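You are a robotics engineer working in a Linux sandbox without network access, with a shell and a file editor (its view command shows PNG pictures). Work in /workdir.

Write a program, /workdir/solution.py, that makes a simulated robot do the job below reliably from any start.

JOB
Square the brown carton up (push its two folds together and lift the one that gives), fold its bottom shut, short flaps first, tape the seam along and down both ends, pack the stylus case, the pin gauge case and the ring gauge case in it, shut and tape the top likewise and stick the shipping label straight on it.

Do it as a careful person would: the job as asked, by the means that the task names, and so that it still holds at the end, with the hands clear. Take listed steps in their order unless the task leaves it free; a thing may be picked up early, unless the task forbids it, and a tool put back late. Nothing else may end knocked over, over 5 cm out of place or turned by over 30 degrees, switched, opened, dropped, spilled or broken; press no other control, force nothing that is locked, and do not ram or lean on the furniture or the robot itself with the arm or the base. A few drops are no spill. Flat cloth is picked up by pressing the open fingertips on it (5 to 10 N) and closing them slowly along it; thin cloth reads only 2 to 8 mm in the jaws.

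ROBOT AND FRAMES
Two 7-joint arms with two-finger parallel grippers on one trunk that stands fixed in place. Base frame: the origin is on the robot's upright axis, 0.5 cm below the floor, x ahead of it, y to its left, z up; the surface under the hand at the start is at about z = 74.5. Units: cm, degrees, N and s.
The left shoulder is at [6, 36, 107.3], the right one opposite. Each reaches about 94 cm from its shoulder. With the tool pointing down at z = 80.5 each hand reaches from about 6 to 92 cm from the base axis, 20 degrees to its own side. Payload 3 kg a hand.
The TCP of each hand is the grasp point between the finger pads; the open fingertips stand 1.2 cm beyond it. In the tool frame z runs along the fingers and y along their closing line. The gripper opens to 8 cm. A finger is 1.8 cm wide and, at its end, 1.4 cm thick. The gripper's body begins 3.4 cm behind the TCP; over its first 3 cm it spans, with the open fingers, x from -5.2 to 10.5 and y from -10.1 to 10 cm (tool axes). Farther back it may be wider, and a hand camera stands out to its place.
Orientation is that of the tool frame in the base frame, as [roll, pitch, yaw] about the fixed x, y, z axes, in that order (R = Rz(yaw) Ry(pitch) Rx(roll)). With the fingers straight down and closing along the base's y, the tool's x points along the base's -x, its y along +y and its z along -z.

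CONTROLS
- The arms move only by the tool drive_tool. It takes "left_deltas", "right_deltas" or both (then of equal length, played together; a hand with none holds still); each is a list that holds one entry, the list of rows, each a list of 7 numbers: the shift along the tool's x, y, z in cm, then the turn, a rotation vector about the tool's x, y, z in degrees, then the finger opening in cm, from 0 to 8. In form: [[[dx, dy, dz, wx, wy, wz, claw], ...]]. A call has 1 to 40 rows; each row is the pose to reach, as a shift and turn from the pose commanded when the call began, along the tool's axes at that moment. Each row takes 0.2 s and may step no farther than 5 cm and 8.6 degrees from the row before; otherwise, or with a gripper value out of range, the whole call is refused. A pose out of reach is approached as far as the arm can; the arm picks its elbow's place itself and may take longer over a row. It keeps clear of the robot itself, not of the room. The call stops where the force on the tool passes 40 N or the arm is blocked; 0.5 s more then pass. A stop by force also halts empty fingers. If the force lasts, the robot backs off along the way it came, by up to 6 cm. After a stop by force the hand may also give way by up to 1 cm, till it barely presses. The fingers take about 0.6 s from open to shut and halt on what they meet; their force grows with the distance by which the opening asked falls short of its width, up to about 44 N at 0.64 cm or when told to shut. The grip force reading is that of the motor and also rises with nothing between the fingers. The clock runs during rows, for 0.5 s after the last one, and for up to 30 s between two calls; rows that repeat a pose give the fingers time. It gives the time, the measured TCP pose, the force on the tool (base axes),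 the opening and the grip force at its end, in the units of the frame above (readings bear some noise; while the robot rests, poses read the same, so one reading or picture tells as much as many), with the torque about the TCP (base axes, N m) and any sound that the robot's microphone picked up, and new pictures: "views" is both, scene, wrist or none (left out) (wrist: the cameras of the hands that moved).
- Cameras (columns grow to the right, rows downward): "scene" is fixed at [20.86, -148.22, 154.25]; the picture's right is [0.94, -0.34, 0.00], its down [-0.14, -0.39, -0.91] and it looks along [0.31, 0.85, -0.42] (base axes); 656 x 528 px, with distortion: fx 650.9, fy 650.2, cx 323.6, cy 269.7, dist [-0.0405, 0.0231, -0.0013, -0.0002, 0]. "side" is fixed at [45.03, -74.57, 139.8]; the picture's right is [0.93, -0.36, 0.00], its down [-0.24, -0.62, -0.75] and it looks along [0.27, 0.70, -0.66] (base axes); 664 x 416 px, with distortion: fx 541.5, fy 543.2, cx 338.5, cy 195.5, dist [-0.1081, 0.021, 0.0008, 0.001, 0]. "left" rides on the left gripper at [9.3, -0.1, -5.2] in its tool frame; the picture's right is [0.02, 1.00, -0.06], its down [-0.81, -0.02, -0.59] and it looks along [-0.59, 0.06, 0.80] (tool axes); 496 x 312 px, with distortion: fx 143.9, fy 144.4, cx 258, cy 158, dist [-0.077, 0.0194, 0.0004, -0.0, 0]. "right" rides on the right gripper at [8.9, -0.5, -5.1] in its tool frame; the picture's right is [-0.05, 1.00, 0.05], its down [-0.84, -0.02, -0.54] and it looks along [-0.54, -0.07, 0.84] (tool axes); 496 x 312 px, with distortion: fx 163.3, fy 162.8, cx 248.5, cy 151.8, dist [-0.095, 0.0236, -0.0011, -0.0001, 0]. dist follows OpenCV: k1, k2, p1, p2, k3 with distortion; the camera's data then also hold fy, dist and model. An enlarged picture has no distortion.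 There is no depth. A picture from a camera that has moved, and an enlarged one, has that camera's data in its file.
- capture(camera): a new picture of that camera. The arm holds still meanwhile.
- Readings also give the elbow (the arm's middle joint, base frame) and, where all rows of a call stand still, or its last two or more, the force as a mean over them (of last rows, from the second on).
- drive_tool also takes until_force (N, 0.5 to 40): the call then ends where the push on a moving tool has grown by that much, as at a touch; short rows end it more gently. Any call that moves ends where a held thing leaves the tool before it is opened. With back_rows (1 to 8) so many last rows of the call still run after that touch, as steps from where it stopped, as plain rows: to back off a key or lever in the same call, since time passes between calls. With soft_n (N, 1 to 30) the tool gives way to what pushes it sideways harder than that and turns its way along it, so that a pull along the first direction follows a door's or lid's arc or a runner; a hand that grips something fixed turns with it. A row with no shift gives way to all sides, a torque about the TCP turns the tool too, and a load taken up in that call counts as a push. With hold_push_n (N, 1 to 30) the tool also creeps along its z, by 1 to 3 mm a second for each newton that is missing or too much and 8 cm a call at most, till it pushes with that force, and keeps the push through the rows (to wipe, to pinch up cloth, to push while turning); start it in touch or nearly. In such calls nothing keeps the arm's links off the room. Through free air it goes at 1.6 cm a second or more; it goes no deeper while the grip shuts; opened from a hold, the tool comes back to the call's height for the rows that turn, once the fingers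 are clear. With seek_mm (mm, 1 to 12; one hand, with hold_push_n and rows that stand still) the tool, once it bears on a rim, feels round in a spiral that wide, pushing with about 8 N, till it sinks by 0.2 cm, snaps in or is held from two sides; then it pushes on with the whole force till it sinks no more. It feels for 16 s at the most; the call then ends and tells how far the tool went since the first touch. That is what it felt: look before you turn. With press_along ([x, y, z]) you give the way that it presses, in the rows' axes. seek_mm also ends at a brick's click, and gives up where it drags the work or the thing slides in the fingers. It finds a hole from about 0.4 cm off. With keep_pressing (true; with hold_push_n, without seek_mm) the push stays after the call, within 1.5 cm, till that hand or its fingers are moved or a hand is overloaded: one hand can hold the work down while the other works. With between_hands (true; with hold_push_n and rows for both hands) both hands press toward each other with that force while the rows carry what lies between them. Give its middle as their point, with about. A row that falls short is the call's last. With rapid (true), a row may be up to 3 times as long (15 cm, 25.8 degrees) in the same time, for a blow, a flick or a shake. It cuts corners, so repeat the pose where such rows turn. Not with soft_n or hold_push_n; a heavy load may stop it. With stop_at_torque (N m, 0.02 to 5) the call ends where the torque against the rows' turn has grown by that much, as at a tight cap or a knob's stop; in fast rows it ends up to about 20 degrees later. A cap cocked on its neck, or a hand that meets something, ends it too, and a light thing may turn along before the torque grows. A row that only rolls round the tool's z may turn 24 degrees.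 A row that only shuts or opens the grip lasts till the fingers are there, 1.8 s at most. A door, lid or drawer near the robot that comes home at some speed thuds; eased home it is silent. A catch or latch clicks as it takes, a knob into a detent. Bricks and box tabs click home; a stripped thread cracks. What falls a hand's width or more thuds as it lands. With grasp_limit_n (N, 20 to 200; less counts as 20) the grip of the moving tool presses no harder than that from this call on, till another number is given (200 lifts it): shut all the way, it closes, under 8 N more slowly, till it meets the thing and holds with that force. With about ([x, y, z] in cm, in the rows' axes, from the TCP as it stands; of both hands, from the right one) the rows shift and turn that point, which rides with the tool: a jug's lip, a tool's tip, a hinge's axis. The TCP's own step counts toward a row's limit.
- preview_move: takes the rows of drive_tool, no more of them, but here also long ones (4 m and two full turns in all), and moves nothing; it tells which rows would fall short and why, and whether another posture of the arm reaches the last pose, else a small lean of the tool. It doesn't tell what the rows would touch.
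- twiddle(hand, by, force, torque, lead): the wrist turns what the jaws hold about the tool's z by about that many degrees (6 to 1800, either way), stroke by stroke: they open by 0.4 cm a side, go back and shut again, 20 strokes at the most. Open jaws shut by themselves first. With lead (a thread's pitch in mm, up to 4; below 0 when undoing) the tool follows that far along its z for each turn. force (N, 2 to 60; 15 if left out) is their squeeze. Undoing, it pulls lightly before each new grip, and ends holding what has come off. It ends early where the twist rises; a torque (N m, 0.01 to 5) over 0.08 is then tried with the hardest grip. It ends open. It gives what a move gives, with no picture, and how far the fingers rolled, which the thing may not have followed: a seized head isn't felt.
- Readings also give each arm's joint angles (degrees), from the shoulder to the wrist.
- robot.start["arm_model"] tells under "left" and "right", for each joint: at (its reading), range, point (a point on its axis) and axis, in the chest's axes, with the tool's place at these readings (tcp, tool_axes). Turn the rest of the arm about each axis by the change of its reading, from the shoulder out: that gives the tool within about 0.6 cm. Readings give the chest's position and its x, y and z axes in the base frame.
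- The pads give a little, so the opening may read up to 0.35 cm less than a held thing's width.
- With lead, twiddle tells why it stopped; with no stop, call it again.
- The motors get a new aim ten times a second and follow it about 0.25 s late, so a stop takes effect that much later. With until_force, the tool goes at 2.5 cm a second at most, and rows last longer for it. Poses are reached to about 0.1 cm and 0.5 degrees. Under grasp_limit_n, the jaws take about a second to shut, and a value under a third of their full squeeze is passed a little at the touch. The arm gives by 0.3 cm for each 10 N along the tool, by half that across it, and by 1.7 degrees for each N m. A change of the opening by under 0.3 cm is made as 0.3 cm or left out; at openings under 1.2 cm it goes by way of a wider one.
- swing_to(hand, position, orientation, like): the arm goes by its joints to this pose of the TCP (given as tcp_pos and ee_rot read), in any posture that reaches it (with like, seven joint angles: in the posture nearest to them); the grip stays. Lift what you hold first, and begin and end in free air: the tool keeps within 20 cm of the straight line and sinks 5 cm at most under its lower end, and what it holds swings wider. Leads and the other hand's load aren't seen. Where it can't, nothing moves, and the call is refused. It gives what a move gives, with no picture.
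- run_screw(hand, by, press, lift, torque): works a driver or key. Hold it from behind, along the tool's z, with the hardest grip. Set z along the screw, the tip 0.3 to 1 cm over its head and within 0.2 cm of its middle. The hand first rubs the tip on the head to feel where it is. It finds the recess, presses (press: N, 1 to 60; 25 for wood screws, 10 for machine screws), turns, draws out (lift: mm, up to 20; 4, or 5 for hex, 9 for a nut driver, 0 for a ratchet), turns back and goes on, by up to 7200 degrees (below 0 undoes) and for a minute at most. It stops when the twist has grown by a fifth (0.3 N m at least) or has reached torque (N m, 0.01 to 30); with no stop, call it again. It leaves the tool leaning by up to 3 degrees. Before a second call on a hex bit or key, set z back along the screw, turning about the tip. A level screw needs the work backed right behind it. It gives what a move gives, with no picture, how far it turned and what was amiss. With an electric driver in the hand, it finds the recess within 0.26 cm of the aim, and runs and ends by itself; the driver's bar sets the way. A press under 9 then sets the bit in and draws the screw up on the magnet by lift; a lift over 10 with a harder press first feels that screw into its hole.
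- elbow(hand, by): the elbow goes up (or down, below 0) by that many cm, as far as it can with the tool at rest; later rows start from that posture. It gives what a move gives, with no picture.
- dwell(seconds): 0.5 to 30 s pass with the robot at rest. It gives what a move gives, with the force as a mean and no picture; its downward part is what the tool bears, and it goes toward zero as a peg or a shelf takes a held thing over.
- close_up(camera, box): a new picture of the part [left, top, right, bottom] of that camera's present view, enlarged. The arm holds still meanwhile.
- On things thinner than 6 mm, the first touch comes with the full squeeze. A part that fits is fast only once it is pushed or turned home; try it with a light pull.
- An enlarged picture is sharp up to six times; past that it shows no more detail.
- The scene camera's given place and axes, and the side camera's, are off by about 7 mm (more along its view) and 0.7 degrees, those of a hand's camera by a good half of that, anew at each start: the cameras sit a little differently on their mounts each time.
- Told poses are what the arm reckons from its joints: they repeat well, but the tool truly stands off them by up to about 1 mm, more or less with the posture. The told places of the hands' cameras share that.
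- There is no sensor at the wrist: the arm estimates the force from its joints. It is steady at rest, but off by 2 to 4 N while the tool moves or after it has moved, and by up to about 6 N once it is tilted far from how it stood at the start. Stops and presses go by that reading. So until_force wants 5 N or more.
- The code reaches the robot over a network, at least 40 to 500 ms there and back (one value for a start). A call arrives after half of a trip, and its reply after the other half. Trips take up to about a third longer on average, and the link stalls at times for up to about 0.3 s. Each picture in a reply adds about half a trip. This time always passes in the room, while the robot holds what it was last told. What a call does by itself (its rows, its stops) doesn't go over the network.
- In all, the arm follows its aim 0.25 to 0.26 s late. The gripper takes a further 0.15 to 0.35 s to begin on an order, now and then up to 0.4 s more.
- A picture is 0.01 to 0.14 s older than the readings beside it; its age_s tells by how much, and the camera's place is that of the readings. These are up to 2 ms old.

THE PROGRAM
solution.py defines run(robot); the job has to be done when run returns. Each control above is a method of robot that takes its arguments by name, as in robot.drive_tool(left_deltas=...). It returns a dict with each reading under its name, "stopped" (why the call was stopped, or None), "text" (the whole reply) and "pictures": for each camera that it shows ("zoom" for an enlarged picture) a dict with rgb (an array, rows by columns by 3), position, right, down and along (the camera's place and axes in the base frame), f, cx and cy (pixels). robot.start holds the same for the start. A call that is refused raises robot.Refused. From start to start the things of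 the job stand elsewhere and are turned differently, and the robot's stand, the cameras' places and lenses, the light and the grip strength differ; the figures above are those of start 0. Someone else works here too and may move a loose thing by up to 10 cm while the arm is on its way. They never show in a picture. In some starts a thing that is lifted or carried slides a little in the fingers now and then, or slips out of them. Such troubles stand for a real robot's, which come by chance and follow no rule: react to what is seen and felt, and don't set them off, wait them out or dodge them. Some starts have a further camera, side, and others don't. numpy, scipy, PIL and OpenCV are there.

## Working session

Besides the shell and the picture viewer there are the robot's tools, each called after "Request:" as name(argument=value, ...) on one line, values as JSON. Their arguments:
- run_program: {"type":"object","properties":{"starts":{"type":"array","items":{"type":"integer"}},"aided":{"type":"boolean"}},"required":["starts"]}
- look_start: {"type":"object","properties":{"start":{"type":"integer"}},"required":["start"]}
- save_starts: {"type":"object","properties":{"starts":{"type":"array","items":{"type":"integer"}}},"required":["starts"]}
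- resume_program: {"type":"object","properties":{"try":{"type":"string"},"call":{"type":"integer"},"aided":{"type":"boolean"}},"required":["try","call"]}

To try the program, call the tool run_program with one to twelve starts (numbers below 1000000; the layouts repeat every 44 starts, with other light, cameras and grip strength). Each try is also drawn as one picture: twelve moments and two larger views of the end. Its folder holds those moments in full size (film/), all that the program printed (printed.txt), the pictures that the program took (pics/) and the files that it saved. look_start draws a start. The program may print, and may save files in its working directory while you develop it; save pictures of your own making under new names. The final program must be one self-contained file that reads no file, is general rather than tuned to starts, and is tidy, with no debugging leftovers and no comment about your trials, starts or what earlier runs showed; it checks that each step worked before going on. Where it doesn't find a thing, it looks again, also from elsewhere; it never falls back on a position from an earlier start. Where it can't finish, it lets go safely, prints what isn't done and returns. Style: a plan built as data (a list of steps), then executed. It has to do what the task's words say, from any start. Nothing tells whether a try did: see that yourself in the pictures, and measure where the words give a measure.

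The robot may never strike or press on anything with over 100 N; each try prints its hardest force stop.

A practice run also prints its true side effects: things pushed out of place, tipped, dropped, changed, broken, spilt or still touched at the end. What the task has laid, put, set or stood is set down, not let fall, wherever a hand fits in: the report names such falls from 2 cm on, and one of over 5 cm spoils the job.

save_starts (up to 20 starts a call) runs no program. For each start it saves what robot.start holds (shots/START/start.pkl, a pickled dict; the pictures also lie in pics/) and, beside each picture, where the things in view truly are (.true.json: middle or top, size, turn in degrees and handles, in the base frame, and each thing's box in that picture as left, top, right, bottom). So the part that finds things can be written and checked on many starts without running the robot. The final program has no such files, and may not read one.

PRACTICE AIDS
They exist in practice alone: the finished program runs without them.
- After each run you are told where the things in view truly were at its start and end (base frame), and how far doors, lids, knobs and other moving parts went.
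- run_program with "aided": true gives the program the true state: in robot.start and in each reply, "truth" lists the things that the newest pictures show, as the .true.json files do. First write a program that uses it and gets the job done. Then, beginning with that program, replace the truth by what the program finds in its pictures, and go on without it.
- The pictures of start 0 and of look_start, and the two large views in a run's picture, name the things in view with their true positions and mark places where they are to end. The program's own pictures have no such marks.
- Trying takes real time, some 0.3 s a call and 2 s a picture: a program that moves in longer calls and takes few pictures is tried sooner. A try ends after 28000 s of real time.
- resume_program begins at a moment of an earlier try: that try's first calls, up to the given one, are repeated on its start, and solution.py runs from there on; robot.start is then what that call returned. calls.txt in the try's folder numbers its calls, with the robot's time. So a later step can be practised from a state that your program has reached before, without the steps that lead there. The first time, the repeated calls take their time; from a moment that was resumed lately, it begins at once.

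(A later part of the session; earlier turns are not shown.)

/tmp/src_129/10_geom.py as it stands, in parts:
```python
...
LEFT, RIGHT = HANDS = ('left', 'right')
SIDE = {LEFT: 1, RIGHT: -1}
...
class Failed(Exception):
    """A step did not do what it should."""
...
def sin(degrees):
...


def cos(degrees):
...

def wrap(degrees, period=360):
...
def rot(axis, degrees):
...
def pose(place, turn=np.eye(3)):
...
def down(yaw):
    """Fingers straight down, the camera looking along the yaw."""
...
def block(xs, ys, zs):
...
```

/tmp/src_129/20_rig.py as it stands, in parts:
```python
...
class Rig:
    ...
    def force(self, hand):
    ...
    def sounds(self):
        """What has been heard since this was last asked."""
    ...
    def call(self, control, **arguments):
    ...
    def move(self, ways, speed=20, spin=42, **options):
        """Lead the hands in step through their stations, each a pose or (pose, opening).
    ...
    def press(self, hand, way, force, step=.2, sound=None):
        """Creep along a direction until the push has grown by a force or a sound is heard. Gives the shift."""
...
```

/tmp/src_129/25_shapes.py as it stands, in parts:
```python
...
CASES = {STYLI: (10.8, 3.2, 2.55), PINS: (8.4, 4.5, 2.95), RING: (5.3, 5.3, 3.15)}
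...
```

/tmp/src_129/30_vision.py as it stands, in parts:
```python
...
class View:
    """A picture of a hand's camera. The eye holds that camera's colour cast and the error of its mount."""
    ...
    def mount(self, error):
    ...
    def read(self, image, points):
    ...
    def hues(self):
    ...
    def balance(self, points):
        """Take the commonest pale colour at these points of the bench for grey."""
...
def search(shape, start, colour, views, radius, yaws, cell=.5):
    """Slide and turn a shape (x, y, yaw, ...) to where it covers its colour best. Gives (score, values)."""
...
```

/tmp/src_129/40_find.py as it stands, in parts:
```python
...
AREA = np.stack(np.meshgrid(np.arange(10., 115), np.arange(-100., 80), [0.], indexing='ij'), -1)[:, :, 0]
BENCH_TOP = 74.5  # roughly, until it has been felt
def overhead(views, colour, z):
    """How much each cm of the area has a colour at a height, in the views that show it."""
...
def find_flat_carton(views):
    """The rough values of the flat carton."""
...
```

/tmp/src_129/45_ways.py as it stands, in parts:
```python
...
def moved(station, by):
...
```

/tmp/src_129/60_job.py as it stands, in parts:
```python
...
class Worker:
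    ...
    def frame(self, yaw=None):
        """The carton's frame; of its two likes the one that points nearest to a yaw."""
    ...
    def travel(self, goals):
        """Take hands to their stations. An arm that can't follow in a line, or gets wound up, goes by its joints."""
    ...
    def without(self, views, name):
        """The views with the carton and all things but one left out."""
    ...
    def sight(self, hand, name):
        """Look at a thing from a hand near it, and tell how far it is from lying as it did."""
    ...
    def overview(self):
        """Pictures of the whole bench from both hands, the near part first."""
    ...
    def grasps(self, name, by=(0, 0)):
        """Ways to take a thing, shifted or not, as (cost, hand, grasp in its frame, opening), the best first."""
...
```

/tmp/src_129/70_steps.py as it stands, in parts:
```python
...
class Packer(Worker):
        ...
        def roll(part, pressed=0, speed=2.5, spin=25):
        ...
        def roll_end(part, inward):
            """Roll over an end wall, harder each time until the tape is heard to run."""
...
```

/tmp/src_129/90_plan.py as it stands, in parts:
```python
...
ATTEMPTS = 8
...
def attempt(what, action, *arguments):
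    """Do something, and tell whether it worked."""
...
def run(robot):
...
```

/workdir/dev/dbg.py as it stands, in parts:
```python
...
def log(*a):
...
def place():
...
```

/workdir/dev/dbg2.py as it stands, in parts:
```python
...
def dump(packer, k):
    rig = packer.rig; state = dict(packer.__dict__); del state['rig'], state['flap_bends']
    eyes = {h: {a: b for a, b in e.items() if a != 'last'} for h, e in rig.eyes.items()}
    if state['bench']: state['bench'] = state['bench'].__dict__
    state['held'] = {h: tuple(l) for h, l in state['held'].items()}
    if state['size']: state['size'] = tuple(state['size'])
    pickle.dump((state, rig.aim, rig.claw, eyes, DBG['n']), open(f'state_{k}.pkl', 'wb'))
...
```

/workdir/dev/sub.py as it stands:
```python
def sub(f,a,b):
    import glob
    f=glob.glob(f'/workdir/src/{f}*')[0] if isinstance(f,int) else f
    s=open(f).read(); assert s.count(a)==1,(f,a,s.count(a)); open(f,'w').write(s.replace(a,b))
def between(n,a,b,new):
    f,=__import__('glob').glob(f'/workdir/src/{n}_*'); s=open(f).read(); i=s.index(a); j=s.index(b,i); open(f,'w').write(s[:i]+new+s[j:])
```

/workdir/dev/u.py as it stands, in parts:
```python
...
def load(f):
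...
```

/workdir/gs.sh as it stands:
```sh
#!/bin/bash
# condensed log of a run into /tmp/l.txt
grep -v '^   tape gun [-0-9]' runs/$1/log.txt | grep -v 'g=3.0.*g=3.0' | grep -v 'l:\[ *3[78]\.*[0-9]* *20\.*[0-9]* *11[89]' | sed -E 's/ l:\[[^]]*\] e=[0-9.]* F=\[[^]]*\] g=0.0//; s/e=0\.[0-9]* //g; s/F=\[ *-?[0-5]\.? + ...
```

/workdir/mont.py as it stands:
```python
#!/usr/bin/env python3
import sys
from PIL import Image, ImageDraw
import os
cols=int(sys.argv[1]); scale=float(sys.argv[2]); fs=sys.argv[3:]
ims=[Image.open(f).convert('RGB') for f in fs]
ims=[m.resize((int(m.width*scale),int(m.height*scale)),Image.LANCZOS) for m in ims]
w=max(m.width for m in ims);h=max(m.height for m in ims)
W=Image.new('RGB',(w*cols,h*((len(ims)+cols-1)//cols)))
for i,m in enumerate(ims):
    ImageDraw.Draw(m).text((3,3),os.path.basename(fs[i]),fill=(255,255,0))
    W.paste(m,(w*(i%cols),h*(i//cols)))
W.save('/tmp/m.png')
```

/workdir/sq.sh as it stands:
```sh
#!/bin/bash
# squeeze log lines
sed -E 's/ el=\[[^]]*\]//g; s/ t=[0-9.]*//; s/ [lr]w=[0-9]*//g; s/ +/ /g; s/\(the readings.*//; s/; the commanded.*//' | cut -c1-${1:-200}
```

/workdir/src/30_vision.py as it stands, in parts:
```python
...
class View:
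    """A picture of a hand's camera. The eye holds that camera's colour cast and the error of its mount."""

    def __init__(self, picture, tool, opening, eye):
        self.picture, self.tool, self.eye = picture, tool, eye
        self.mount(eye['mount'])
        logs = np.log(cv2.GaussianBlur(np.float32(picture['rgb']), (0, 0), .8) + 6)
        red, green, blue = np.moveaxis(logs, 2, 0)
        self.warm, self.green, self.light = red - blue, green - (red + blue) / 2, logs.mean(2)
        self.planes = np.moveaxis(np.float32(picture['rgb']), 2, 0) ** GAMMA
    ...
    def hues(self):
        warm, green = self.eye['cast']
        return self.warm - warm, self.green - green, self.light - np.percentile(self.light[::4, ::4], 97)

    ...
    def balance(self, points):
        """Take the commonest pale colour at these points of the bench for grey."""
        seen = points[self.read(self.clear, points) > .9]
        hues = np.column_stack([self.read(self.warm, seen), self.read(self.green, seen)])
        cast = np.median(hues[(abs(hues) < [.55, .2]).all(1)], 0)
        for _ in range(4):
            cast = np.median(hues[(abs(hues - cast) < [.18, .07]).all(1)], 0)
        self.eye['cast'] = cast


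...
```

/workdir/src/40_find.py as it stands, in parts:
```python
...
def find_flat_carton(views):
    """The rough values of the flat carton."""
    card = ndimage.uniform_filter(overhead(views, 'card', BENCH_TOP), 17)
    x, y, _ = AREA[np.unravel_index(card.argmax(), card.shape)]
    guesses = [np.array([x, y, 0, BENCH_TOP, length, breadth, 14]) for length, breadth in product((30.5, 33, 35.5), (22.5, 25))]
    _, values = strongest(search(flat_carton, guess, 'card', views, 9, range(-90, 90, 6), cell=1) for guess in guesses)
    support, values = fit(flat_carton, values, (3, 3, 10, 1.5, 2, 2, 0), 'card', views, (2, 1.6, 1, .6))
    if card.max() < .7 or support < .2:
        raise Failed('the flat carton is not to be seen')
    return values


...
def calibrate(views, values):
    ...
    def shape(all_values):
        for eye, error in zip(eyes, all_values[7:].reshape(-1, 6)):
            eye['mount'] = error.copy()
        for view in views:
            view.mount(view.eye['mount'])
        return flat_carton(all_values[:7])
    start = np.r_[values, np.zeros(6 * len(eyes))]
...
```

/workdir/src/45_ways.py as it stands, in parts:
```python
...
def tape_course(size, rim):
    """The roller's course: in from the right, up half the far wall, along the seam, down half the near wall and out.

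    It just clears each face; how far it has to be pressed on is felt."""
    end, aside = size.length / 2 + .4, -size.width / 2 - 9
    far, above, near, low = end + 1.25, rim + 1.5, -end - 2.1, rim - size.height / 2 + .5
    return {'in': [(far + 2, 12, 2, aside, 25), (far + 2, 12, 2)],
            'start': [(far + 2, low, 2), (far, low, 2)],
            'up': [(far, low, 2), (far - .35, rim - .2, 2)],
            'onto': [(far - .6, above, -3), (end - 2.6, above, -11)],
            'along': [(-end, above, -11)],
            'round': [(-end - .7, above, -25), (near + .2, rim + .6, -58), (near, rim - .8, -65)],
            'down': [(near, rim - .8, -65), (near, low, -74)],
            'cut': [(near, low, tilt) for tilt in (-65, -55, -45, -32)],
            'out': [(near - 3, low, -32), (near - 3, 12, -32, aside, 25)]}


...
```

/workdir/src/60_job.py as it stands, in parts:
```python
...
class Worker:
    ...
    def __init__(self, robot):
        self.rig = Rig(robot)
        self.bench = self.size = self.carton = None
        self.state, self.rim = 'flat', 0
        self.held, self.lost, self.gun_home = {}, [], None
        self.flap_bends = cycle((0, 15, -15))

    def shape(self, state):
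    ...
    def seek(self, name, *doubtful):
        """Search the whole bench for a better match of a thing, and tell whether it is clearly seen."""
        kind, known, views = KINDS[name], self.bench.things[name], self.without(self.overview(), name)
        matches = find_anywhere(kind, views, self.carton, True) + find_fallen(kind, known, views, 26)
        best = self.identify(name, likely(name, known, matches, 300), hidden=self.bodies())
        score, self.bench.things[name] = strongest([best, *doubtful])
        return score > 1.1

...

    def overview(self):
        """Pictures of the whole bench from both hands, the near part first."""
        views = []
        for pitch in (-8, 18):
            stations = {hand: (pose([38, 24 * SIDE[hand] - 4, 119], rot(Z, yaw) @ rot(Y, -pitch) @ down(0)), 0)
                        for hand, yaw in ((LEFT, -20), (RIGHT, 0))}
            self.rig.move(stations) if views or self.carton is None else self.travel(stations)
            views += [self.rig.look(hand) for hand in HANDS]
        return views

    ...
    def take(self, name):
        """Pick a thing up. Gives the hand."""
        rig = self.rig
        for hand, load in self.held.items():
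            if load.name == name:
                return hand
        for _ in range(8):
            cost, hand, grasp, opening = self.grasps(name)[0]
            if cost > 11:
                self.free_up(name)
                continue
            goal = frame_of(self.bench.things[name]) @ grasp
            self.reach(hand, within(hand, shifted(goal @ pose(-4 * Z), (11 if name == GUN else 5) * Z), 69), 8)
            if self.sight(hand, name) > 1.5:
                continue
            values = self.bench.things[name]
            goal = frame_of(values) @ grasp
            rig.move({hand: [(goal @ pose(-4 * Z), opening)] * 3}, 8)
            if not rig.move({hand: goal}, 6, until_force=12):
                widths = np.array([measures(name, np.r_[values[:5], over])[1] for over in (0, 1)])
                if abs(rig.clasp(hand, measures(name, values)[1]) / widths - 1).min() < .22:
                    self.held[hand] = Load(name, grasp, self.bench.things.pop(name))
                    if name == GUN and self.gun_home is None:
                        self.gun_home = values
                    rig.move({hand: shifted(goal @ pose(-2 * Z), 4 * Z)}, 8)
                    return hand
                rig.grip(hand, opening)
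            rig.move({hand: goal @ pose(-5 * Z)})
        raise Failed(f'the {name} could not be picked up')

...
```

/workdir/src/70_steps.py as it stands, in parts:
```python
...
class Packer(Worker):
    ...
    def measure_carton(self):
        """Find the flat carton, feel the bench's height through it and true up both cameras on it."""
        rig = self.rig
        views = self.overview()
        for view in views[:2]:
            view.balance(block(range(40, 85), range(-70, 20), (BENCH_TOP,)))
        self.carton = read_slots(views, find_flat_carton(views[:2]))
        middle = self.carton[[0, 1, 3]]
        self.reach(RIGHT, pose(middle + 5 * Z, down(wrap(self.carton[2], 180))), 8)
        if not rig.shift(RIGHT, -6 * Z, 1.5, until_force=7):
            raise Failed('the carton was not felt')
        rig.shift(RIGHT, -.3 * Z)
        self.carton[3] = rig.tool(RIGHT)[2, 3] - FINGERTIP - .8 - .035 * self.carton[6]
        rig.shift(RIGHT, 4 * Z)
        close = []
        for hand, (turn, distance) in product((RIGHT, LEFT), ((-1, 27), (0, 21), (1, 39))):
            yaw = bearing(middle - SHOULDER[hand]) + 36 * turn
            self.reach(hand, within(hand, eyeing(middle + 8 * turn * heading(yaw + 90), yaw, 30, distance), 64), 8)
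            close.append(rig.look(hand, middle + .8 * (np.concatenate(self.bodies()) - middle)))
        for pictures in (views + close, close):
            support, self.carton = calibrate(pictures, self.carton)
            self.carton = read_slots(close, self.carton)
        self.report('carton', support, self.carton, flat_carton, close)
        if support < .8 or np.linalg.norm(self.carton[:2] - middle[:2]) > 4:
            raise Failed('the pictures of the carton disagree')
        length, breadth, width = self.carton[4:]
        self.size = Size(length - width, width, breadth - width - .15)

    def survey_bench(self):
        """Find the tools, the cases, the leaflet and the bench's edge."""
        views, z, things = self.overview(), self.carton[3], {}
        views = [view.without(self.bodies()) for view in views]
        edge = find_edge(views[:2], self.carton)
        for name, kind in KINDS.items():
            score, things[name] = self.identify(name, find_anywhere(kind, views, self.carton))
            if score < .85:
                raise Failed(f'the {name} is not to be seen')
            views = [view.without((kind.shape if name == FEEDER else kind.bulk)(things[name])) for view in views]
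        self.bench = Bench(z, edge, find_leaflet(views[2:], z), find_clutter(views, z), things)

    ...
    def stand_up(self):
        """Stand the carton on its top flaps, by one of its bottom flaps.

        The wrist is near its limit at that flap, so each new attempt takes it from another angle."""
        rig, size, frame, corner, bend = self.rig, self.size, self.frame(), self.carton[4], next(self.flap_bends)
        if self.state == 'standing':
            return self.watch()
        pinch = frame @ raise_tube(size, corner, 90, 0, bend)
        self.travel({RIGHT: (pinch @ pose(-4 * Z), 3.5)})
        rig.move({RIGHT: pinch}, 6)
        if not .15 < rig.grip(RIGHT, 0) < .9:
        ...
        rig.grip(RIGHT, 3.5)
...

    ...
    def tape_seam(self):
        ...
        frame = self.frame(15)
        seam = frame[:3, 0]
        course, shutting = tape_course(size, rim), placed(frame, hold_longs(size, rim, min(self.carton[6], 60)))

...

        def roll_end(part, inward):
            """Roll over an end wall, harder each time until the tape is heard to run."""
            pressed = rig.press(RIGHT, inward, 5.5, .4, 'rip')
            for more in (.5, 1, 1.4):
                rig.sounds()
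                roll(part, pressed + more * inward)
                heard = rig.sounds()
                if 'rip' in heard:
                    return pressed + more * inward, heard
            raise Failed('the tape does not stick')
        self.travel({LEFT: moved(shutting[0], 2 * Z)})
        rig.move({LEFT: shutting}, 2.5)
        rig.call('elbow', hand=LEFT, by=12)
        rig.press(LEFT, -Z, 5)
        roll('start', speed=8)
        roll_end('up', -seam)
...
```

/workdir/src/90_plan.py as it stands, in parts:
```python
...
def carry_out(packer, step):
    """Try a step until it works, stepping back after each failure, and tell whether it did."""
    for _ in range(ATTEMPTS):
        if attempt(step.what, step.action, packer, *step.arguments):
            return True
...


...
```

View /tmp/m.png

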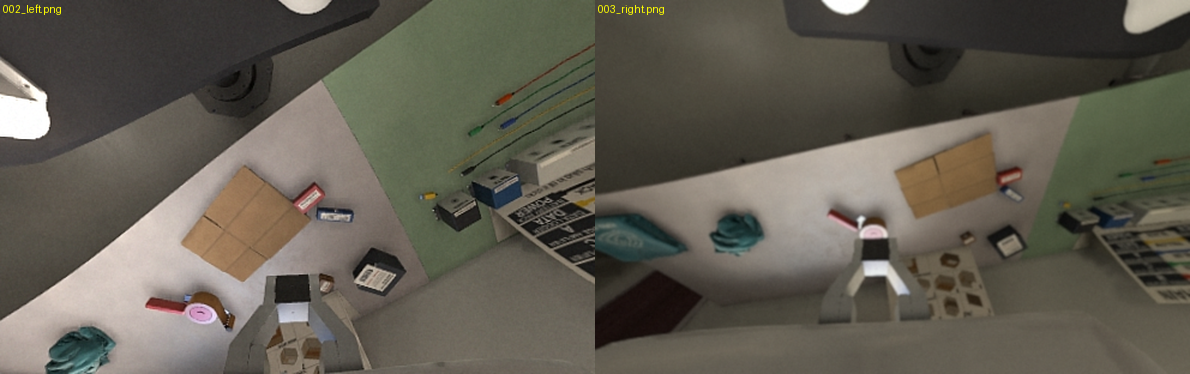

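```bash
cd /workdir && cat > dev/sat.py <<'E'
exec(open('/workdir/dev/off.py').read())
import os,warnings; warnings.simplefilter('ignore')
def first_views(d):
    out=[]
    for n,h,yaw in ((2,LEFT,-20),(3,RIGHT,0)):
        f=f'{d}/pics/{n:03d}_{h}.png'; p=json.load(open(f[:-3]+'json')); p={k:np.array(v) if isinstance(v,list) else v for k,v in p.items()}
        p['rgb']=np.array(Image.open(f).convert('RGB'))
        out.append(View(p,pose([38,24*SIDE[h]-4,119],rot(Z,yaw)@rot(Y,8)@down(0)),0,{'mount':np.zeros(6)}))
    return out
if __name__=='__main__':
  R=[]
  for d in sorted(glob.glob('/workdir/runs/1[12]*_*')):
    if not os.path.exists(d+'/pics/002_left.png') or not os.path.exists(d+'/state_0.pkl'): continue
    vs=first_views(d)
    for v in vs: v.balance(block(range(40,85),range(-70,20),(BENCH_TOP,)))
    card=ndimage.uniform_filter(overhead(vs,'card',BENCH_TOP),17); c=AREA[np.unravel_index(card.argmax(),card.shape)]
    pts=c+block(range(-7,8),range(-7,8),(BENCH_TOP,))
    R.append((d.split('start')[1],card.max(),*[np.median(v.read(v.hues()[0],pts)) for v in vs],*[np.median(v.read(v.hues()[1],pts)) for v in vs],*[v.eye['cast'][0] for v in vs]))
  R.sort(key=lambda r:min(r[2:4])); print(len(R))
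  for r in R[:9]+R[-3:]: print(r[0],np.round(r[1:],2))
  print(np.percentile([r[2:4] for r in R],[0,5,25,50,75,95,100]).round(2))
E
python3 dev/sat.py
```

```text
76
91 [0.66 0.43 0.52 0.04 0.07 0.1  0.12]
61 [0.8  0.45 0.54 0.01 0.03 0.2  0.13]
98 [0.84 0.67 0.47 0.14 0.08 0.07 0.09]
105 [0.87 0.47 0.53 0.03 0.04 0.07 0.11]
33 [ 0.87  0.58  0.47  0.07  0.03 -0.03  0.02]
33 [ 0.88  0.58  0.47  0.07  0.02 -0.02  0.02]
64 [ 0.88  0.49  0.48  0.02  0.01  0.07 -0.01]
29 [0.92 0.67 0.49 0.08 0.04 0.04 0.32]
31 [0.92 0.52 0.49 0.09 0.07 0.14 0.01]
15 [0.99 0.64 0.7  0.11 0.07 0.19 0.13]
107 [1.   0.66 0.66 0.05 0.09 0.09 0.07]
102 [1.   0.68 0.66 0.1  0.09 0.17 0.14]
[0.43 0.49 0.52 0.56 0.6  0.67 0.73]
```

```bash
cd /workdir && grep -n 'cycle' src/*.py dev/dry.py dev/off.py dev/dbg*.py; grep -n 'flap_bends' dev/*.py; cat > /tmp/e.py <<'E'
exec(open('dev/sub.py').read())
sub(30,"The eye holds that camera's colour cast and the error of its mount.","The eye holds that camera's colour cast and gain, and the error of its mount.")
sub(30,"""        warm, green = self.eye['cast']
        return self.warm - warm, self.green - green, self.light""","""        (warm, green), gain = self.eye['cast'], self.eye.get('gain', 1)
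        return gain * (self.warm - warm), gain * (self.green - green), self.light""")
sub(30,"""        self.eye['cast'] = cast
""",'''        self.eye.update(cast=cast, gain=1.4)

    def saturate(self, points):
        """Strengthen the colours as far as the card at these points looks pale."""
        self.eye['gain'] = np.clip(.53 / (np.median(self.read(self.warm, points)) - self.eye['cast'][0]), 1, 1.5)
''')
sub(40,"""    guesses = [np.array([x, y, 0, BENCH_TOP""","""    for view in views:
        view.saturate([x, y, BENCH_TOP] + block(range(-7, 8), range(-7, 8), (0,)))
    guesses = [np.array([x, y, 0, BENCH_TOP""")
sub(40,"card = ndimage.uniform_filter(overhead(views, 'card', BENCH_TOP), 17)","card = ndimage.uniform_filter(overhead(views, 'card', BENCH_TOP), 19)")
sub(40,"if card.max() < .7 or support < .2:","if card.max() < .6 or support < .2:")
sub(60,"        self.flap_bends = cycle((0, 15, -15))\n","        self.attempt = self.searches = 0\n")
sub(60,'''    def overview(self):
        """Pictures of the whole bench from both hands, the near part first."""
        views = []
        for pitch in (-8, 18):
            stations = {hand: (pose([38, 24 * SIDE[hand] - 4, 119],''','''    def overview(self, count):
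        """Pictures of the whole bench from both hands, the near part first; with each count from another place."""
        views, (x, y, z) = [], ((38, -4, 119), (43, -13, 117), (41, 5, 121))[count % 3]
        for pitch in (-8, 18):
            stations = {hand: (pose([x, y + 24 * SIDE[hand], z],''')
sub(60,"self.without(self.overview(), name)\n","self.without(self.overview(self.searches), name)\n        self.searches += 1\n")
sub(70,"views = self.overview()","views = self.overview(self.attempt)")
sub(70,"views, z, things = self.overview(),","views, z, things = self.overview(self.attempt),")
sub(70,"next(self.flap_bends)","(0, 15, -15)[self.attempt % 3]")
sub(90,"""    for _ in range(ATTEMPTS):
        if attempt(""","""    for count in range(ATTEMPTS):
        packer.attempt = count
        if attempt(""")
sub(10,"cycle, ","")
E
python3 /tmp/e.py; sed -i "s/del state\['rig'\], state\['flap_bends'\]/del state['rig']/" dev/dbg2.py; ./build.py go
cat > /tmp/t.py <<'E'
__name__='x'; exec(open('/workdir/dev/sat.py').read())
bad=0;n=0
for d in sorted(glob.glob('/workdir/runs/1[12]*_*')):
    if not os.path.exists(d+'/pics/002_left.png') or not os.path.exists(d+'/state_0.pkl'): continue
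    vs=first_views(d); n+=1
    for v in vs: v.balance(block(range(40,85),range(-70,20),(BENCH_TOP,)))
    try: c=find_flat_carton(vs)
    except Failed: print(d,'FAIL'); continue
    if not os.path.exists(d+'/state_2.pkl'): print(d[-12:],c.round(1)); continue
    t=pickle.load(open(d+'/state_1.pkl','rb'))[0]['carton']; e=c-t; e[2]=wrap(e[2],180)
    if abs(e[[0,1,2,4,5]]).max()>2.2: print(d[-12:],e.round(1))
print(n)
E
time python3 /tmp/t.py
```

```text
src/10_geom.py:10:from itertools import cycle, product
src/60_job.py:37:        self.flap_bends = cycle((0, 15, -15))
dev/dbg2.py:14:    rig = packer.rig; state = dict(packer.__dict__); del state['rig'], state['flap_bends']
dev/off.py:40:    b.things={n:np.r_[v,0][:6] for n,v in b.things.items()}; p.__dict__.setdefault('gun_home',None); p.flap_bends=iter([15]*99)
/110_start23 [-0.8 -0.2  2.3  1.1  0.6  0.1  0.6]
/120_start18 [-1.4 -1.8  3.7 -1.2 -3.9  0.6 -0.8]
/120_start24 [-0.1 -0.9  2.8 -0.6  0.7  0.6 -1. ]
/121_start33 [-0.6 -0.8  2.3  0.1 -1.1  0.2 -1.5]
/121_start35 [-1.  -0.5  2.7  1.   0.2 -0.5 -1.5]
/122_start38 [-1.5 -1.2  0.   0.9 -2.4 -0.7 -0.4]
124_start106 [-0.6 -0.7  2.8 -0.4 -0.2  0.2 -0.7]
/129_start91 [ 56.7  -2.6 -64.2  72.7  33.5  25.2  14. ]
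76
real	0m55.354s
user	0m54.927s
sys	0m0.112s
```

```bash
cd /workdir && for s in 94 102 101; do echo "### $s"; ./gs.sh 129_start$s >/dev/null; grep -B7 -A1 "^!! OutOfReach\|^!! Jolt\|does not stick" /tmp/l.txt | cut -c1-200; done; python3 dev/tape.py 129
```

```text
### 94
#341 r:[ 38.4 -25.8 114.6] g=0.0 
 carton 0.68 54.64 1.78 18.85 90.00 90.00 89.22 
== 9 turn the carton over (call 343)
 spot 0.55 54.64 1.78 18.85 
#345 r:[ 46.4 -10.9 113.3] g=3.0 
#346 swing right [ 68. -37. -35. 155. 43. 11. -74.]
#347 r:[ 46.5 -10.8 83.7] g=3.0 q=[ 128 -66 -116 157 3 -33 -84] 
!! OutOfReach('a pose is out of reach') ['turn_over:1997', 'move:229', 'follow:237', 'drive:2235']
#353 r:[ 38 -26.3 114.5] g=0.0 
### 102
#362 r:[ 75.6 -4.8 104.6] F=[-2 -2 -8] g=2.2 
#363 l:[ 62 5.2 108.1] g=8.0 
 grasp 0.78 4.70 2.43 8.91 
#366 l:[ 52.9 -10 94.2] g=8.0 
#367 l:[ 53 -10.6 87.2] e=1.36 F=[-4 10 29] g=1.5 
#368 l:[ 53.1 -10.8 87 ] e=1.98 F=[-8 8 38] g=1.6 
#370 l:[ 53.2 -10.9 87 ] e=2.23 g=1.5 stopped in row 1 (left hand): the force on the tool passed its limit at 42 N 
!! Jolt('stopped in row 1 (left hand): the force on the tool passed its limit at 42 N 
#374 l:[ 53.2 -10.8 87.2] g=3.0 r:[ 75.5 -4.8 104.5] F=[-1 -2 -8] g=2.2 
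### 101
#413 r:[ 35.2 -12.8 96.2] g=2.2 
#414 r:[ 34.4 -13 94.6] g=2.2 
#415 r:[ 34.8 -12.9 94.7] g=2.2 
#416 r:[ 35 -12.8 94.6] F=[-7 -2 -4] g=2.2 
#417 r:[ 34 -13 88] F=[-6 -2 -3] g=2.3 
#418 r:[ 34.5 -12.9 88 ] F=[-7 -2 -4] g=2.4 
#419 r:[ 34.9 -12.8 88.1] F=[-8 -3 -3] g=2.5 
!! Failed('the tape does not stick') ['tape_seam:1969', 'roll_end:1952']
#423 l:[59.8 -0.6 85.6] F=[ 1 4 29] g=7.0 r:[ 34.9 -12.8 88.1] F=[-9 -3 -3] g=2.5 
129_100 7 4.7/2.5/8.7 |1 1 4 6R|6R|1 1 1 0R 0|1RRRR|0|0 -1 0 -6R|-4RR|-4S|1
129_100 17 4.9/2.3/7.9 |1 2 3R|6R|1 2 2 1R 1|2RRRR|3|2 1 0 -5R|-8RRSR|-4SRS|1
129_101 7 4.9/2.4/8.8 |-1 -1 0 2 3R|3R|-2 -1 -1 -1 -1R -1|2RRRR|-1|-1 -1 -7|-4RR|-11S|-1
129_101 17 5.0/2.2/8.3 |-2 -2 0 2R|2R|-1 -2 -2 -3R -3|1RRRR|-2|-2 -3 -7|-6 -7 -8 !!
129_101 17 5.1/2.5/8.8 |-2 -2 -1 2 2R|3R|-1 -2R -2 -2|0RRRR|-3|-2 -2 -6R|-7RRSR|-10S|-3
129_102 7 4.9/2.6/8.6 |-2 -1 3R|2R|-1 -2 -2 -2R -2|-4RRRR|-3|0 -1 -2 -5R|-6RR|-5S|-2
129_102 17 4.7/2.4/8.9 !!
129_102 17 4.9/2.4/8.7 |-3 -2 0 2R|2R|-2R -2R -2|-1RRRR|-2|-2 -2 -6R|-7RRSR|-7S|-2
129_89 7 4.7/2.5/8.3 |1 2R|5R|0 0 0 0 -1 -1R|2RRRR|0|0 -2 -2 -6R|-4RR|-6RS|0
129_89 17 4.9/2.6/8.6 |1 2 4 6R|6R|1 1 0 0R 0|3RRRR|1|2 1 0 -5R|-7RRSR|-7SRS|1
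129_92 7 5.0/2.6/7.7 |-3 -5 0 1R|3R|-3 -4 -4 -4R -4|-7RRRR|-4|-1 -3 -2 -9R|-11RR|-10S|-2
129_92 17 4.8/2.5/8.2 |-3 -3 -1 3R|2R|-2 -2 -5R -5 -4|-5RRRR|-2|-3 -4 -4 -8R|-11RRSR|-8SRS|-4
129_93 7 5.1/2.5/8.4 |0 0 2 6R|6R|2 2 1 0 0R 0|-2RRRR|0|1 0 0 -1 -5R|-2RR|-7S|0
129_93 17 5.0/2.3/7.7 |-1 0 2 5R|7R|0 1 1 0R 1|2RRRR|0|1 1 -3 -7R|-5RR|-6S|1
129_94 7 4.6/2.4/7.7 |1 4 6R|6R|2 1 1R 1 1|-1RRRR|1|1 0 0 0R|-3RR|-4S|1
129_94 17 5.0/2.5/8.1 |1 3R|5R|3 2 2R 2 1|4RRRR|2|0 0 0 -1 -6R|-4RRSR|-4RS|2
129_96 7 5.2/2.7/8.2 |2 2 6 5R|7R|1 -1 2 1R 0|2RRRR|2|2 0 -3R|-4R|-6RRRRS|2
129_96 17 4.6/2.6/7.8 |1 3 7R|8R|2 0 1 1R 1|1RRRR|2|2 0 1 -4R|-7RR|-6S|1
129_97 7 4.7/2.6/8.8 |4 4 7R|7R|4R 3 3 3 3R|3RRRR|2|2 2 2 2 -2 -3R|-2RR|-4S|3
129_97 17 4.9/2.8/8.6 |4 3 6R|7R|4 3 3 3 3R|6RRRR|3|4 2R|-4RRSR|-6SRSRSRS|3
129_98 7 5.1/2.5/8.8 |-1 0 2 4R|1R|-1 -2 -2 -2R -2 -4|-1RRRR|-2|0 -1 -1 -4R|-7RR|-5S|0
129_98 17 5.1/2.4/16.4 |-2 -2 2R|2R|0 0 0 0R 0|2RRRR|1|0 -1 -4 -6R|-3RRSR|-7S|-1
129_99 7 5.0/2.6/8.7 |-2 -1 1 4R|5R|-3R -3 -3 -3 -3R|-2RRRR|-2|-3 -2 -2 -8R|-8RR|-10S|-4
129_99 17 5.0/2.5/8.7 |-4 -2 0 3R|4R|-4R -3 -2 -2R -4 -3|0RRRR|-2|-1 -2 -6 -9R|-10RR|-11S|-2
```

```bash
cd /workdir && ls runs/129_start101/pics | grep '^42[0-2].*png'; ls runs/129_start102/pics | grep '^37[1-3].*png'; ./mont.py 2 1.0 runs/129_start101/pics/421_zoom.png runs/129_start102/pics/372_zoom.png; ./gs.sh 129_start101 >/dev/null; grep -A13 '^#407' /tmp/l.txt | cut -c1-120;  grep -B12 '^== 18' /tmp/l.txt | cut -c1-120; for s in 102 100 99 98 97 96 94 93 92 89; do ./gs.sh 129_start$s >/dev/null; echo -n "$s: "; grep -B1 -m1 '^== 17' /tmp/l.txt | head -1 | awk '{printf "%s ", $NF}'; sed -n '/^== 17/,/^== 18/p' /tmp/l.txt | grep -A4 ' grasp' | grep '^#' | sed -E 's/^#[0-9]* l:\[ *[-0-9.]+ +[-0-9.]+ +//; s/\]//g; s/\[//g' | tr '\n' '|';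 echo; done
```

```text
#407 l:[59.7 -0.4 85.7] F=[3 5 8] g=7.0 
#408 l:[59.8 -0.5 85.6] F=[ 2 5 13] g=7.0 
#409 l:[59.8 -0.5 85.6] F=[ 2 5 19] g=7.0 
#410 l:[59.8 -0.6 85.6] F=[ 2 5 23] g=7.0 
#411 l:[59.8 -0.6 85.6] F=[ 3 5 29] g=7.0 
#412 r:[ 51.2 -9 104.3] F=[ 1 0 12] g=2.2 heard: rip, rip, rip, rip
#413 r:[ 35.2 -12.8 96.2] g=2.2 
#414 r:[ 34.4 -13 94.6] g=2.2 
#415 r:[ 34.8 -12.9 94.7] g=2.2 
#416 r:[ 35 -12.8 94.6] F=[-7 -2 -4] g=2.2 
#417 r:[ 34 -13 88] F=[-6 -2 -3] g=2.3 
#418 r:[ 34.5 -12.9 88 ] F=[-7 -2 -4] g=2.4 
#419 r:[ 34.9 -12.8 88.1] F=[-8 -3 -3] g=2.5 
!! Failed('the tape does not stick') ['tape_seam:1969', 'roll_end:1952']
#465 l:[60 -0.2 85.7] F=[ 2 4 19] g=7.0 
#466 l:[60 -0.2 85.6] F=[ 2 4 22] g=7.0 
#467 l:[60.1 -0.3 85.6] e=1.00 F=[ 3 4 28] g=7.0 
#468 r:[ 51.5 -8.6 104.3] F=[ 0 -1 12] g=2.2 heard: rip, rip, rip, rip
#469 r:[ 35.3 -11.8 96.1] g=2.2 
#470 r:[ 34.5 -12.1 94.5] g=2.2 
#471 r:[ 34.9 -12 94.5] g=2.2 
#472 r:[ 35.1 -11.9 94.5] F=[-6 -2 -5] g=2.2 heard: rip
#473 r:[ 34.2 -12.1 87.9] F=[-7 -2 -4] g=2.3 heard: rip, rip, snap, rip
#474 r:[ 43.8 -10.1 97 ] F=[-10 -3 -1] g=2.3 heard: snap
#475 r:[ 41.6 -20 101.1] g=2.2 
#476 l:[59.5 1.8 90.9] g=7.0 
== 18 put the tape gun back (call 476)
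102: 28.48 94.2 g=8.0 |87.2 e=1.36 F=-4 10 29 g=1.5 |87  e=1.98 F=-8 8 38 g=1.6 |87  e=2.23 g=1.5 stopped in row 1 (left hand): the force on the tool passed its limit at 42 N |94 g=8.0 |85.6 g=1.5 |85.5 F=-2 1 13 g=1.5 |85.5 F=-3 3 17 g=1.5 |
100: 29.02 92.7 g=8.0 |85  F=-1 4 13 g=1.3 |84.5 F= 1 2 11 g=1.4 |84.5 F=-0 3 14 g=1.4 |
99: 27.73 93.2 g=8.0 |85.1 F=-1 2 7 g=1.5 |84.9 F=-2 4 13 g=1.5 |84.9 F=-4 5 16 g=1.5 |
98: 28.75 93.3 g=8.0 |85.2 F=-1 3 7 g=1.6 |85  F=-2 5 10 g=1.6 |85  F=-2 6 14 g=1.6 |
97: 31.06 93.9 g=8.0 |85.6 g=1.5 |85.4 F= 1 -1 9 g=1.5 |85.4 F= 0 0 13 g=1.5 |
96: 27.91 93.2 g=8.0 |85  F=-1 2 9 g=1.4 |84.2 F= 0 -2 9 g=1.4 |84.2 F=-1 -1 12 g=1.4 |
94: 28.59 93.2 g=8.0 |85.8 F=-1 -0 8 g=1.5 |85.6 F=-3 1 13 g=1.5 |85.6 F=-4 3 18 g=1.5 |
93: 26.11 94.8 g=8.0 |86.7 F=-1 2 6 g=1.5 |86.3 F=-0 4 13 g=1.5 |86.3 F=-2 6 18 g=1.5 |
92: 26.52 92.3 g=8.0 |84.2 F=1 1 6 g=1.5 |83.7 F=0 3 7 g=1.5 |83.7 F=2 3 8 g=1.5 |
89: 27.33 92.4 g=8.0 |85.1 F=-5 4 14 g=1.4 |84.6 F=-4 1 13 g=1.6 |84.6 F=-4 2 15 g=1.6 |Traceback (most recent call last):
  File "/workdir/./mont.py", line 6, in <module>
    ims=[Image.open(f).convert('RGB') for f in fs]
         ~~~~~~~~~~^^^
    fp = builtins.open(filename, "rb")
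FileNotFoundError: [Errno 2] No such file or directory: 'runs/129_start101/pics/421_zoom.png'
```

View /tmp/m.png

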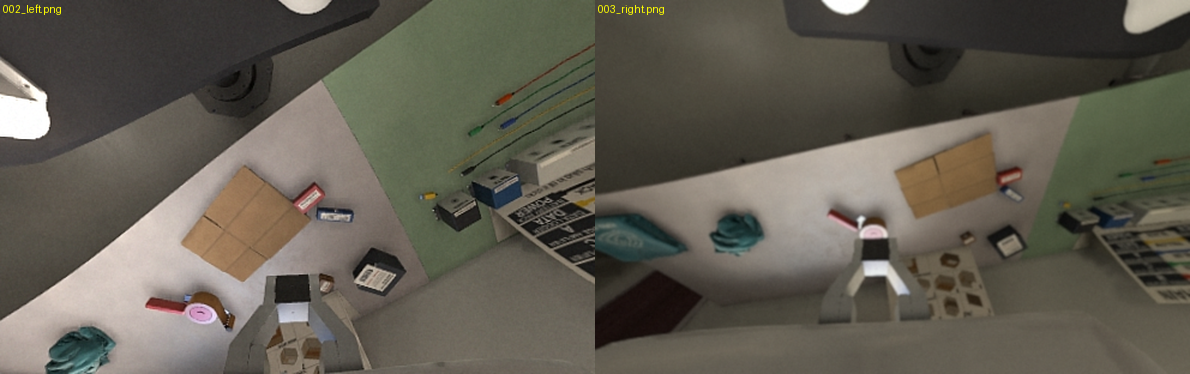

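```bash
cd /workdir && for s in 101 102; do ls runs/129_start$s/pics/*.png | wc -l; ls runs/129_start$s/pics | grep 'scene.*png' | tr '\n' ' '; ls runs/129_start$s/pics | grep png | tail -3 | tr '\n' ' '; echo; done
```

```text
113
000_scene.png 476_scene.png 550_left.png 569_left.png 570_zoom.png 
112
000_scene.png 420_scene.png 502_left.png 518_left.png 519_zoom.png 
```

```bash
cd /workdir && ./mont.py 2 1.0 runs/129_start101/pics/477_zoom.png runs/129_start102/pics/421_zoom.png
```

```text
(no output)
```

View /tmp/m.png

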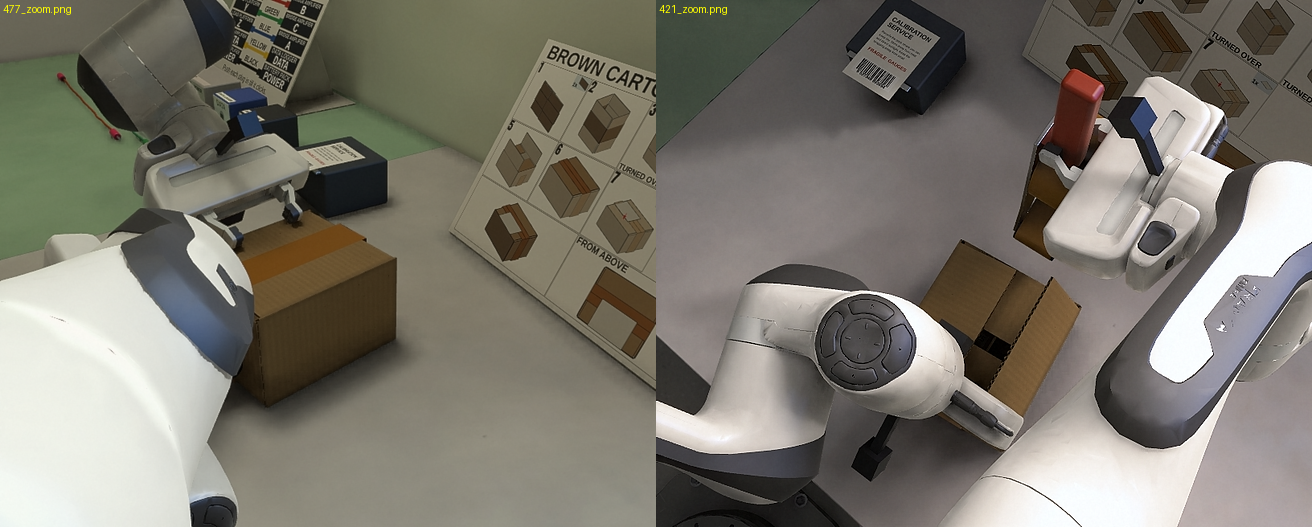

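```bash
cd /workdir && cat > dev/lat.py <<'E'
import glob,re,sys,numpy as np
out=[]
for f in sorted(sum((glob.glob(f'runs/{r}_*/log.txt') for r in sys.argv[1:]),[])):
    T=open(f).read()
    for m in re.finditer(r'== (7|17) tape.*?\n(.*?)   carton [\d.]+ ([-\d.]+) ([-\d.]+) ([-\d.]+)',T,re.S):
        b=m[2]; g=re.search(r'grasp [\d.]+ ([\d.]+) ([\d.]+) ([\d.]+)',b); k=b.find('rip, rip, rip')
        if not g or k<0: continue
        c0=np.array(re.findall(r'   carton [\d.]+ ([-\d.]+) ([-\d.]+) ([-\d.]+)',T[:m.start()])[-1],float)
        P=[np.array(p.split(),float) for p in re.findall(r' r:\[([^\]]*)\]',b[k:])]
        c=np.array([m[3],m[4],m[5]],float); a=np.radians(c[2]); n=np.array([-np.sin(a),np.cos(a)])
        if len(P)>2: out.append(((P[2][:2]-c[:2])@n,f[5:8]+'_'+f.split('start')[1][:-8],m[1],g[2],(c-c0).round(1),'NOSTICK' if 'not stick' in b else ''))
out.sort(key=lambda o:o[0]); print(len(out))
for k,o in enumerate(out):
    if k<7 or k>len(out)-4 or o[-1]: print(k,f'{o[0]:.2f}',*o[1:])
print(np.median([o[0] for o in out]))
E
python3 dev/lat.py 120 122 124 129
```

```text
62
0 -1.37 124_46 17 2.77 [-0.   0.5 -2.1] NOSTICK
1 -1.12 124_108 17 2.72 [-0.   0.4 -1.8] NOSTICK
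2 -1.02 120_24 17 2.41 [-0.2  0.4 -2.4] 
3 -0.98 124_81 17 2.51 [-0.   0.3 -2.2] 
4 -0.97 124_107 17 2.49 [-0.4  0.2 -2.3] 
5 -0.83 120_16 17 2.66 [-0.2  0.2 -2.1] 
6 -0.79 124_46 7 2.46 [-0.1  0.1 -2.3] 
16 -0.53 129_101 17 2.25 [-0.1  0.4 -1.8] NOSTICK
59 2.58 120_14 17 2.52 [-0.1 -0.7  3.2] 
60 2.68 129_96 17 2.64 [ 0.1 -0.6  3.6] 
61 2.69 124_51 17 2.55 [-0.1 -0.7  3.5] 
0.30162834167501285
```

```bash
cd /workdir && cat > /tmp/e.py <<'E'
exec(open('dev/sub.py').read())
between(70,"        def roll_end(part, inward):","        rig.call('elbow'",'''        def roll_end(part, inward):
            """Roll over an end wall, each time harder and on another track, until the tape is heard to run."""
            pressed = rig.press(RIGHT, inward, 5.5, .4, 'rip')
            for more in (.5 * inward, inward + .9 * across, 1.3 * inward - .9 * across):
                rig.sounds()
                roll(part, pressed + more)
                heard = rig.sounds()
                if 'rip' in heard:
                    return pressed + more, heard
            raise Failed('the tape does not stick')
        self.travel({LEFT: moved(shutting[0], 2 * Z)})
        rig.move({LEFT: shutting}, 2.5)
        if rig.force(LEFT)[2] > 23:
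            raise Failed('a long flap has not gone down')
''')
sub(70,"seam = frame[:3, 0]","seam, across, _ = frame[:3, :3].T")
between(45,"            'round': [","            'out':","""            'round': [(-end - .7, above, -25), (near + .2, rim + .6, -58, .4), (near, rim - .8, -65, .4)],
            'down': [(near, rim - .8, -65, .4), (near, low, -74, .4)],
            'cut': [(near, low, tilt, .4) for tilt in (-65, -55, -45, -32)],
""")
E
python3 /tmp/e.py; ./gs.sh 129_start99 >/dev/null; awk '/^== 13/{n++} n==3' /tmp/l.txt | grep -v 'gauge case [-0-9]' | head -24 | cut -c1-170;  awk '/^== 13/{n++} n==2' /tmp/l.txt | grep -v 'gauge case [-0-9]' | tail -5 | cut -c1-170; ./gs.sh 129_start92 >/dev/null; awk '/^== 2 /{n++} n==1' /tmp/l.txt | grep 'found\|TOUCH\|!!\|moved' | cut -c1-110
```

```text
== 13 pack the ring gauge case (call 404)
#405 l:[49.5 20.1 91.4] g=8.0 r:[ 38.4 -30.1 113.9] g=0.0 
 ring gauge case found 1.73 49.64 20.05 192.40 0.98 1.00 
#408 
#409 TOUCH
#410 stopped in row 1 (left hand): the force on the tool passed its limit at 40 N 
!! Jolt('stopped in row 1 (left hand): the force on the tool passed its limit at 40 N 
#415 r:[ 38.4 -30.1 114 ] g=0.0 
 carton 0.57 56.39 -2.23 129.22 89.78 -84.35 -85.00 
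!! Failed('stopped in row 13 (left hand): the held thing left the tool
#392 r:[ 38.4 -30.2 114 ] g=0.0 
 carton 0.60 56.41 -2.16 129.50 89.48 -84.35 -84.65 
 ring gauge case moved 0.52 50.15 19.71 -111.77 1.01 0.00 
 ring gauge case found 1.71 49.58 19.99 12.55 0.99 1.00 
 pin gauge case found 1.77 41.91 9.27 -0.57 0.99 0.00 
#52 l:[46.4 39.9 75.5] g=4.5 TOUCH
 stylus case found 1.64 70.06 15.90 18.65 0.98 1.00 
 stylus case found 1.51 70.08 15.67 18.48 0.98 0.00 
 stylus case found 1.66 70.08 15.91 18.65 0.98 1.00 
 stylus case found 1.50 70.05 15.64 18.56 0.98 0.00 
 stylus case found 1.65 70.07 15.90 18.66 0.99 1.00 
 stylus case found 1.52 70.11 15.65 18.54 0.98 0.00 
 stylus case found 1.64 70.04 15.88 18.68 0.99 1.00 
 stylus case found 1.50 70.10 15.67 18.54 0.98 0.00 
!! Failed('the stylus case could not be picked up') ['clear_bench:1782', 'set_aside:1646', 'take:1515']
```

```bash
cd /workdir; grep -c 'across, _' src/70_steps.py; grep '^#40[589] \|^#41[0-4] ' runs/129_start99/log.txt | ./sq.sh 200; awk '/^== 13/{n++} n==4' runs/129_start99/log.txt | grep -v 'gauge case [-0-9]' | head -10 | ./sq.sh 140; grep -B3 'passed its limit' runs/129_start{89,94,99}/log.txt | grep -v '#4[01]' | sed 's/runs.129_//; s/.log.txt//' | ./sq.sh 210 | head -12
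```

```text
1
#405 l:[49.5 20.1 91.4] e=0.10 F=[-0 1 2] g=8.0 r:[ 38.4 -30.1 113.9] e=0.07 F=[2 3 3] g=0.0 
#408 l:[49.2 20.5 82.5] e=0.02 F=[-0 1 1] g=0.0 
#409 l:[49.3 20.5 80.7] e=1.19 F=[-0 1 0] g=0.0 TOUCH
#410 l:[49.3 20.5 80.7] e=0.19 F=[-1 1 1] g=0.0 stopped in row 1 (left hand): the force on the tool passed its limit at 40 N 
#413 l:[49.3 20.5 80.7] e=0.01 F=[-1 1 2] g=3.0 r:[ 38.4 -30.1 113.9] e=0.07 F=[1 1 2] g=3.0 
#414 l:[49.4 20.4 85.7] e=0.06 F=[-1 1 -1] g=3.0 r:[ 37.7 -30.6 118.8] e=0.04 F=[ 2 0 -0] g=3.0 
== 13 pack the ring gauge case (call 417)
#418 r:[49.6 20.3 91.6] e=0.26 F=[0 2 3] g=8.0 l:[ 38.5 52.2 114 ] e=0.08 F=[-1 1 1] g=0.0 
 ring gauge case found 1.76 49.62 20.09 13.03 73.99 0.99 1.00 
#421 r:[49.9 20.8 82.6] e=0.27 F=[2 3 0] g=0.0 
#422 r:[49.9 20.8 80.6] e=1.22 F=[0 2 2] g=0.0 TOUCH
#423 r:[49.9 20.8 80.6] e=0.20 F=[-0 1 4] g=0.0 
#424 r:[42 24.9 80.6] e=0.21 F=[2 2 4] g=0.0 
#425 r:[42 24.9 80.6] e=0.21 F=[2 2 4] g=0.0 
#426 r:[42 24.9 84.5] e=0.05 F=[0 2 1] g=0.0 
#427 l:[40.5 24.2 87.7] e=0.17 F=[-1 1 1] g=8.0 r:[ 38.7 -30.3 114 ] e=0.29 F=[1 3 1] g=0.0 
start89-#83 l:[64.7 6.2 76.7] e=0.24 F=[ 0 3 -3] g=4.0 r:[ 55.2 -13.4 88.7] e=0.23 F=[-2 -2 2] g=4.0 
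start89-#84 r:[ 55.3 -13.3 88.7] e=0.63 F=[-6 -5 15] g=4.0 
start89-#85 r:[ 55.3 -13.2 88.7] e=0.66 F=[-5 -5 15] g=4.0 
start89:#86 l:[65 6.6 76.8] e=1.38 F=[0 2 0] g=4.0 r:[ 55.6 -12.7 88.7] e=2.51 F=[-2 -1 1] g=4.0 stopped in row 4 (right hand): the force on the tool passed its limit at 40 N 
--
start94-#227 l:[59.4 -3.7 77.1] e=0.30 F=[-2 1 -2] g=4.0 r:[ 60.5 -24.1 89 ] e=0.13 F=[-1 -3 2] g=4.0 
start94-#228 r:[ 60.5 -24.1 89 ] e=0.52 F=[-3 -6 12] g=4.0 
start94-#229 r:[ 60.5 -24.2 89 ] e=0.64 F=[-3 -6 14] g=4.0 
start94:#230 l:[59.5 -3.2 77.3] e=1.23 F=[-1 2 0] g=4.0 r:[ 60.6 -23.5 89 ] e=2.50 F=[ 1 -1 -1] g=4.0 stopped in row 4 (right hand): the force on the tool passed its limit at 40 N 
--
start99-#106 l:[58.6 5.4 76.8] e=0.06 F=[ 1 4 -3] g=4.0 r:[ 58 -15.5 89.8] e=0.21 F=[ 1 -1 4] g=4.0 
start99-#107 r:[ 58 -15.4 89.7] e=0.64 F=[-4 -3 17] g=4.0 
```

```bash
cd /workdir && cat > /tmp/e.py <<'E'
exec(open('dev/sub.py').read())
sub(60,"""        for _ in range(8):
            cost, hand, grasp, opening = self.grasps(name)[0]""","""        for count in range(8):
            cost, hand, grasp, opening = self.grasps(name)[0]""")
sub(60,"if self.sight(hand, name) > 1.5:","if self.sight(hand, name) > 1.5 + count * (name in CASES):")
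E
python3 /tmp/e.py; sed -i 's/p.flap_bends=iter(\[15\]\*99)/p.attempt=p.searches=0/' dev/off.py; ./build.py go && python3 dev/dry.py 122_start38 2>&1 | tail -3
```

```text
dry run done
```

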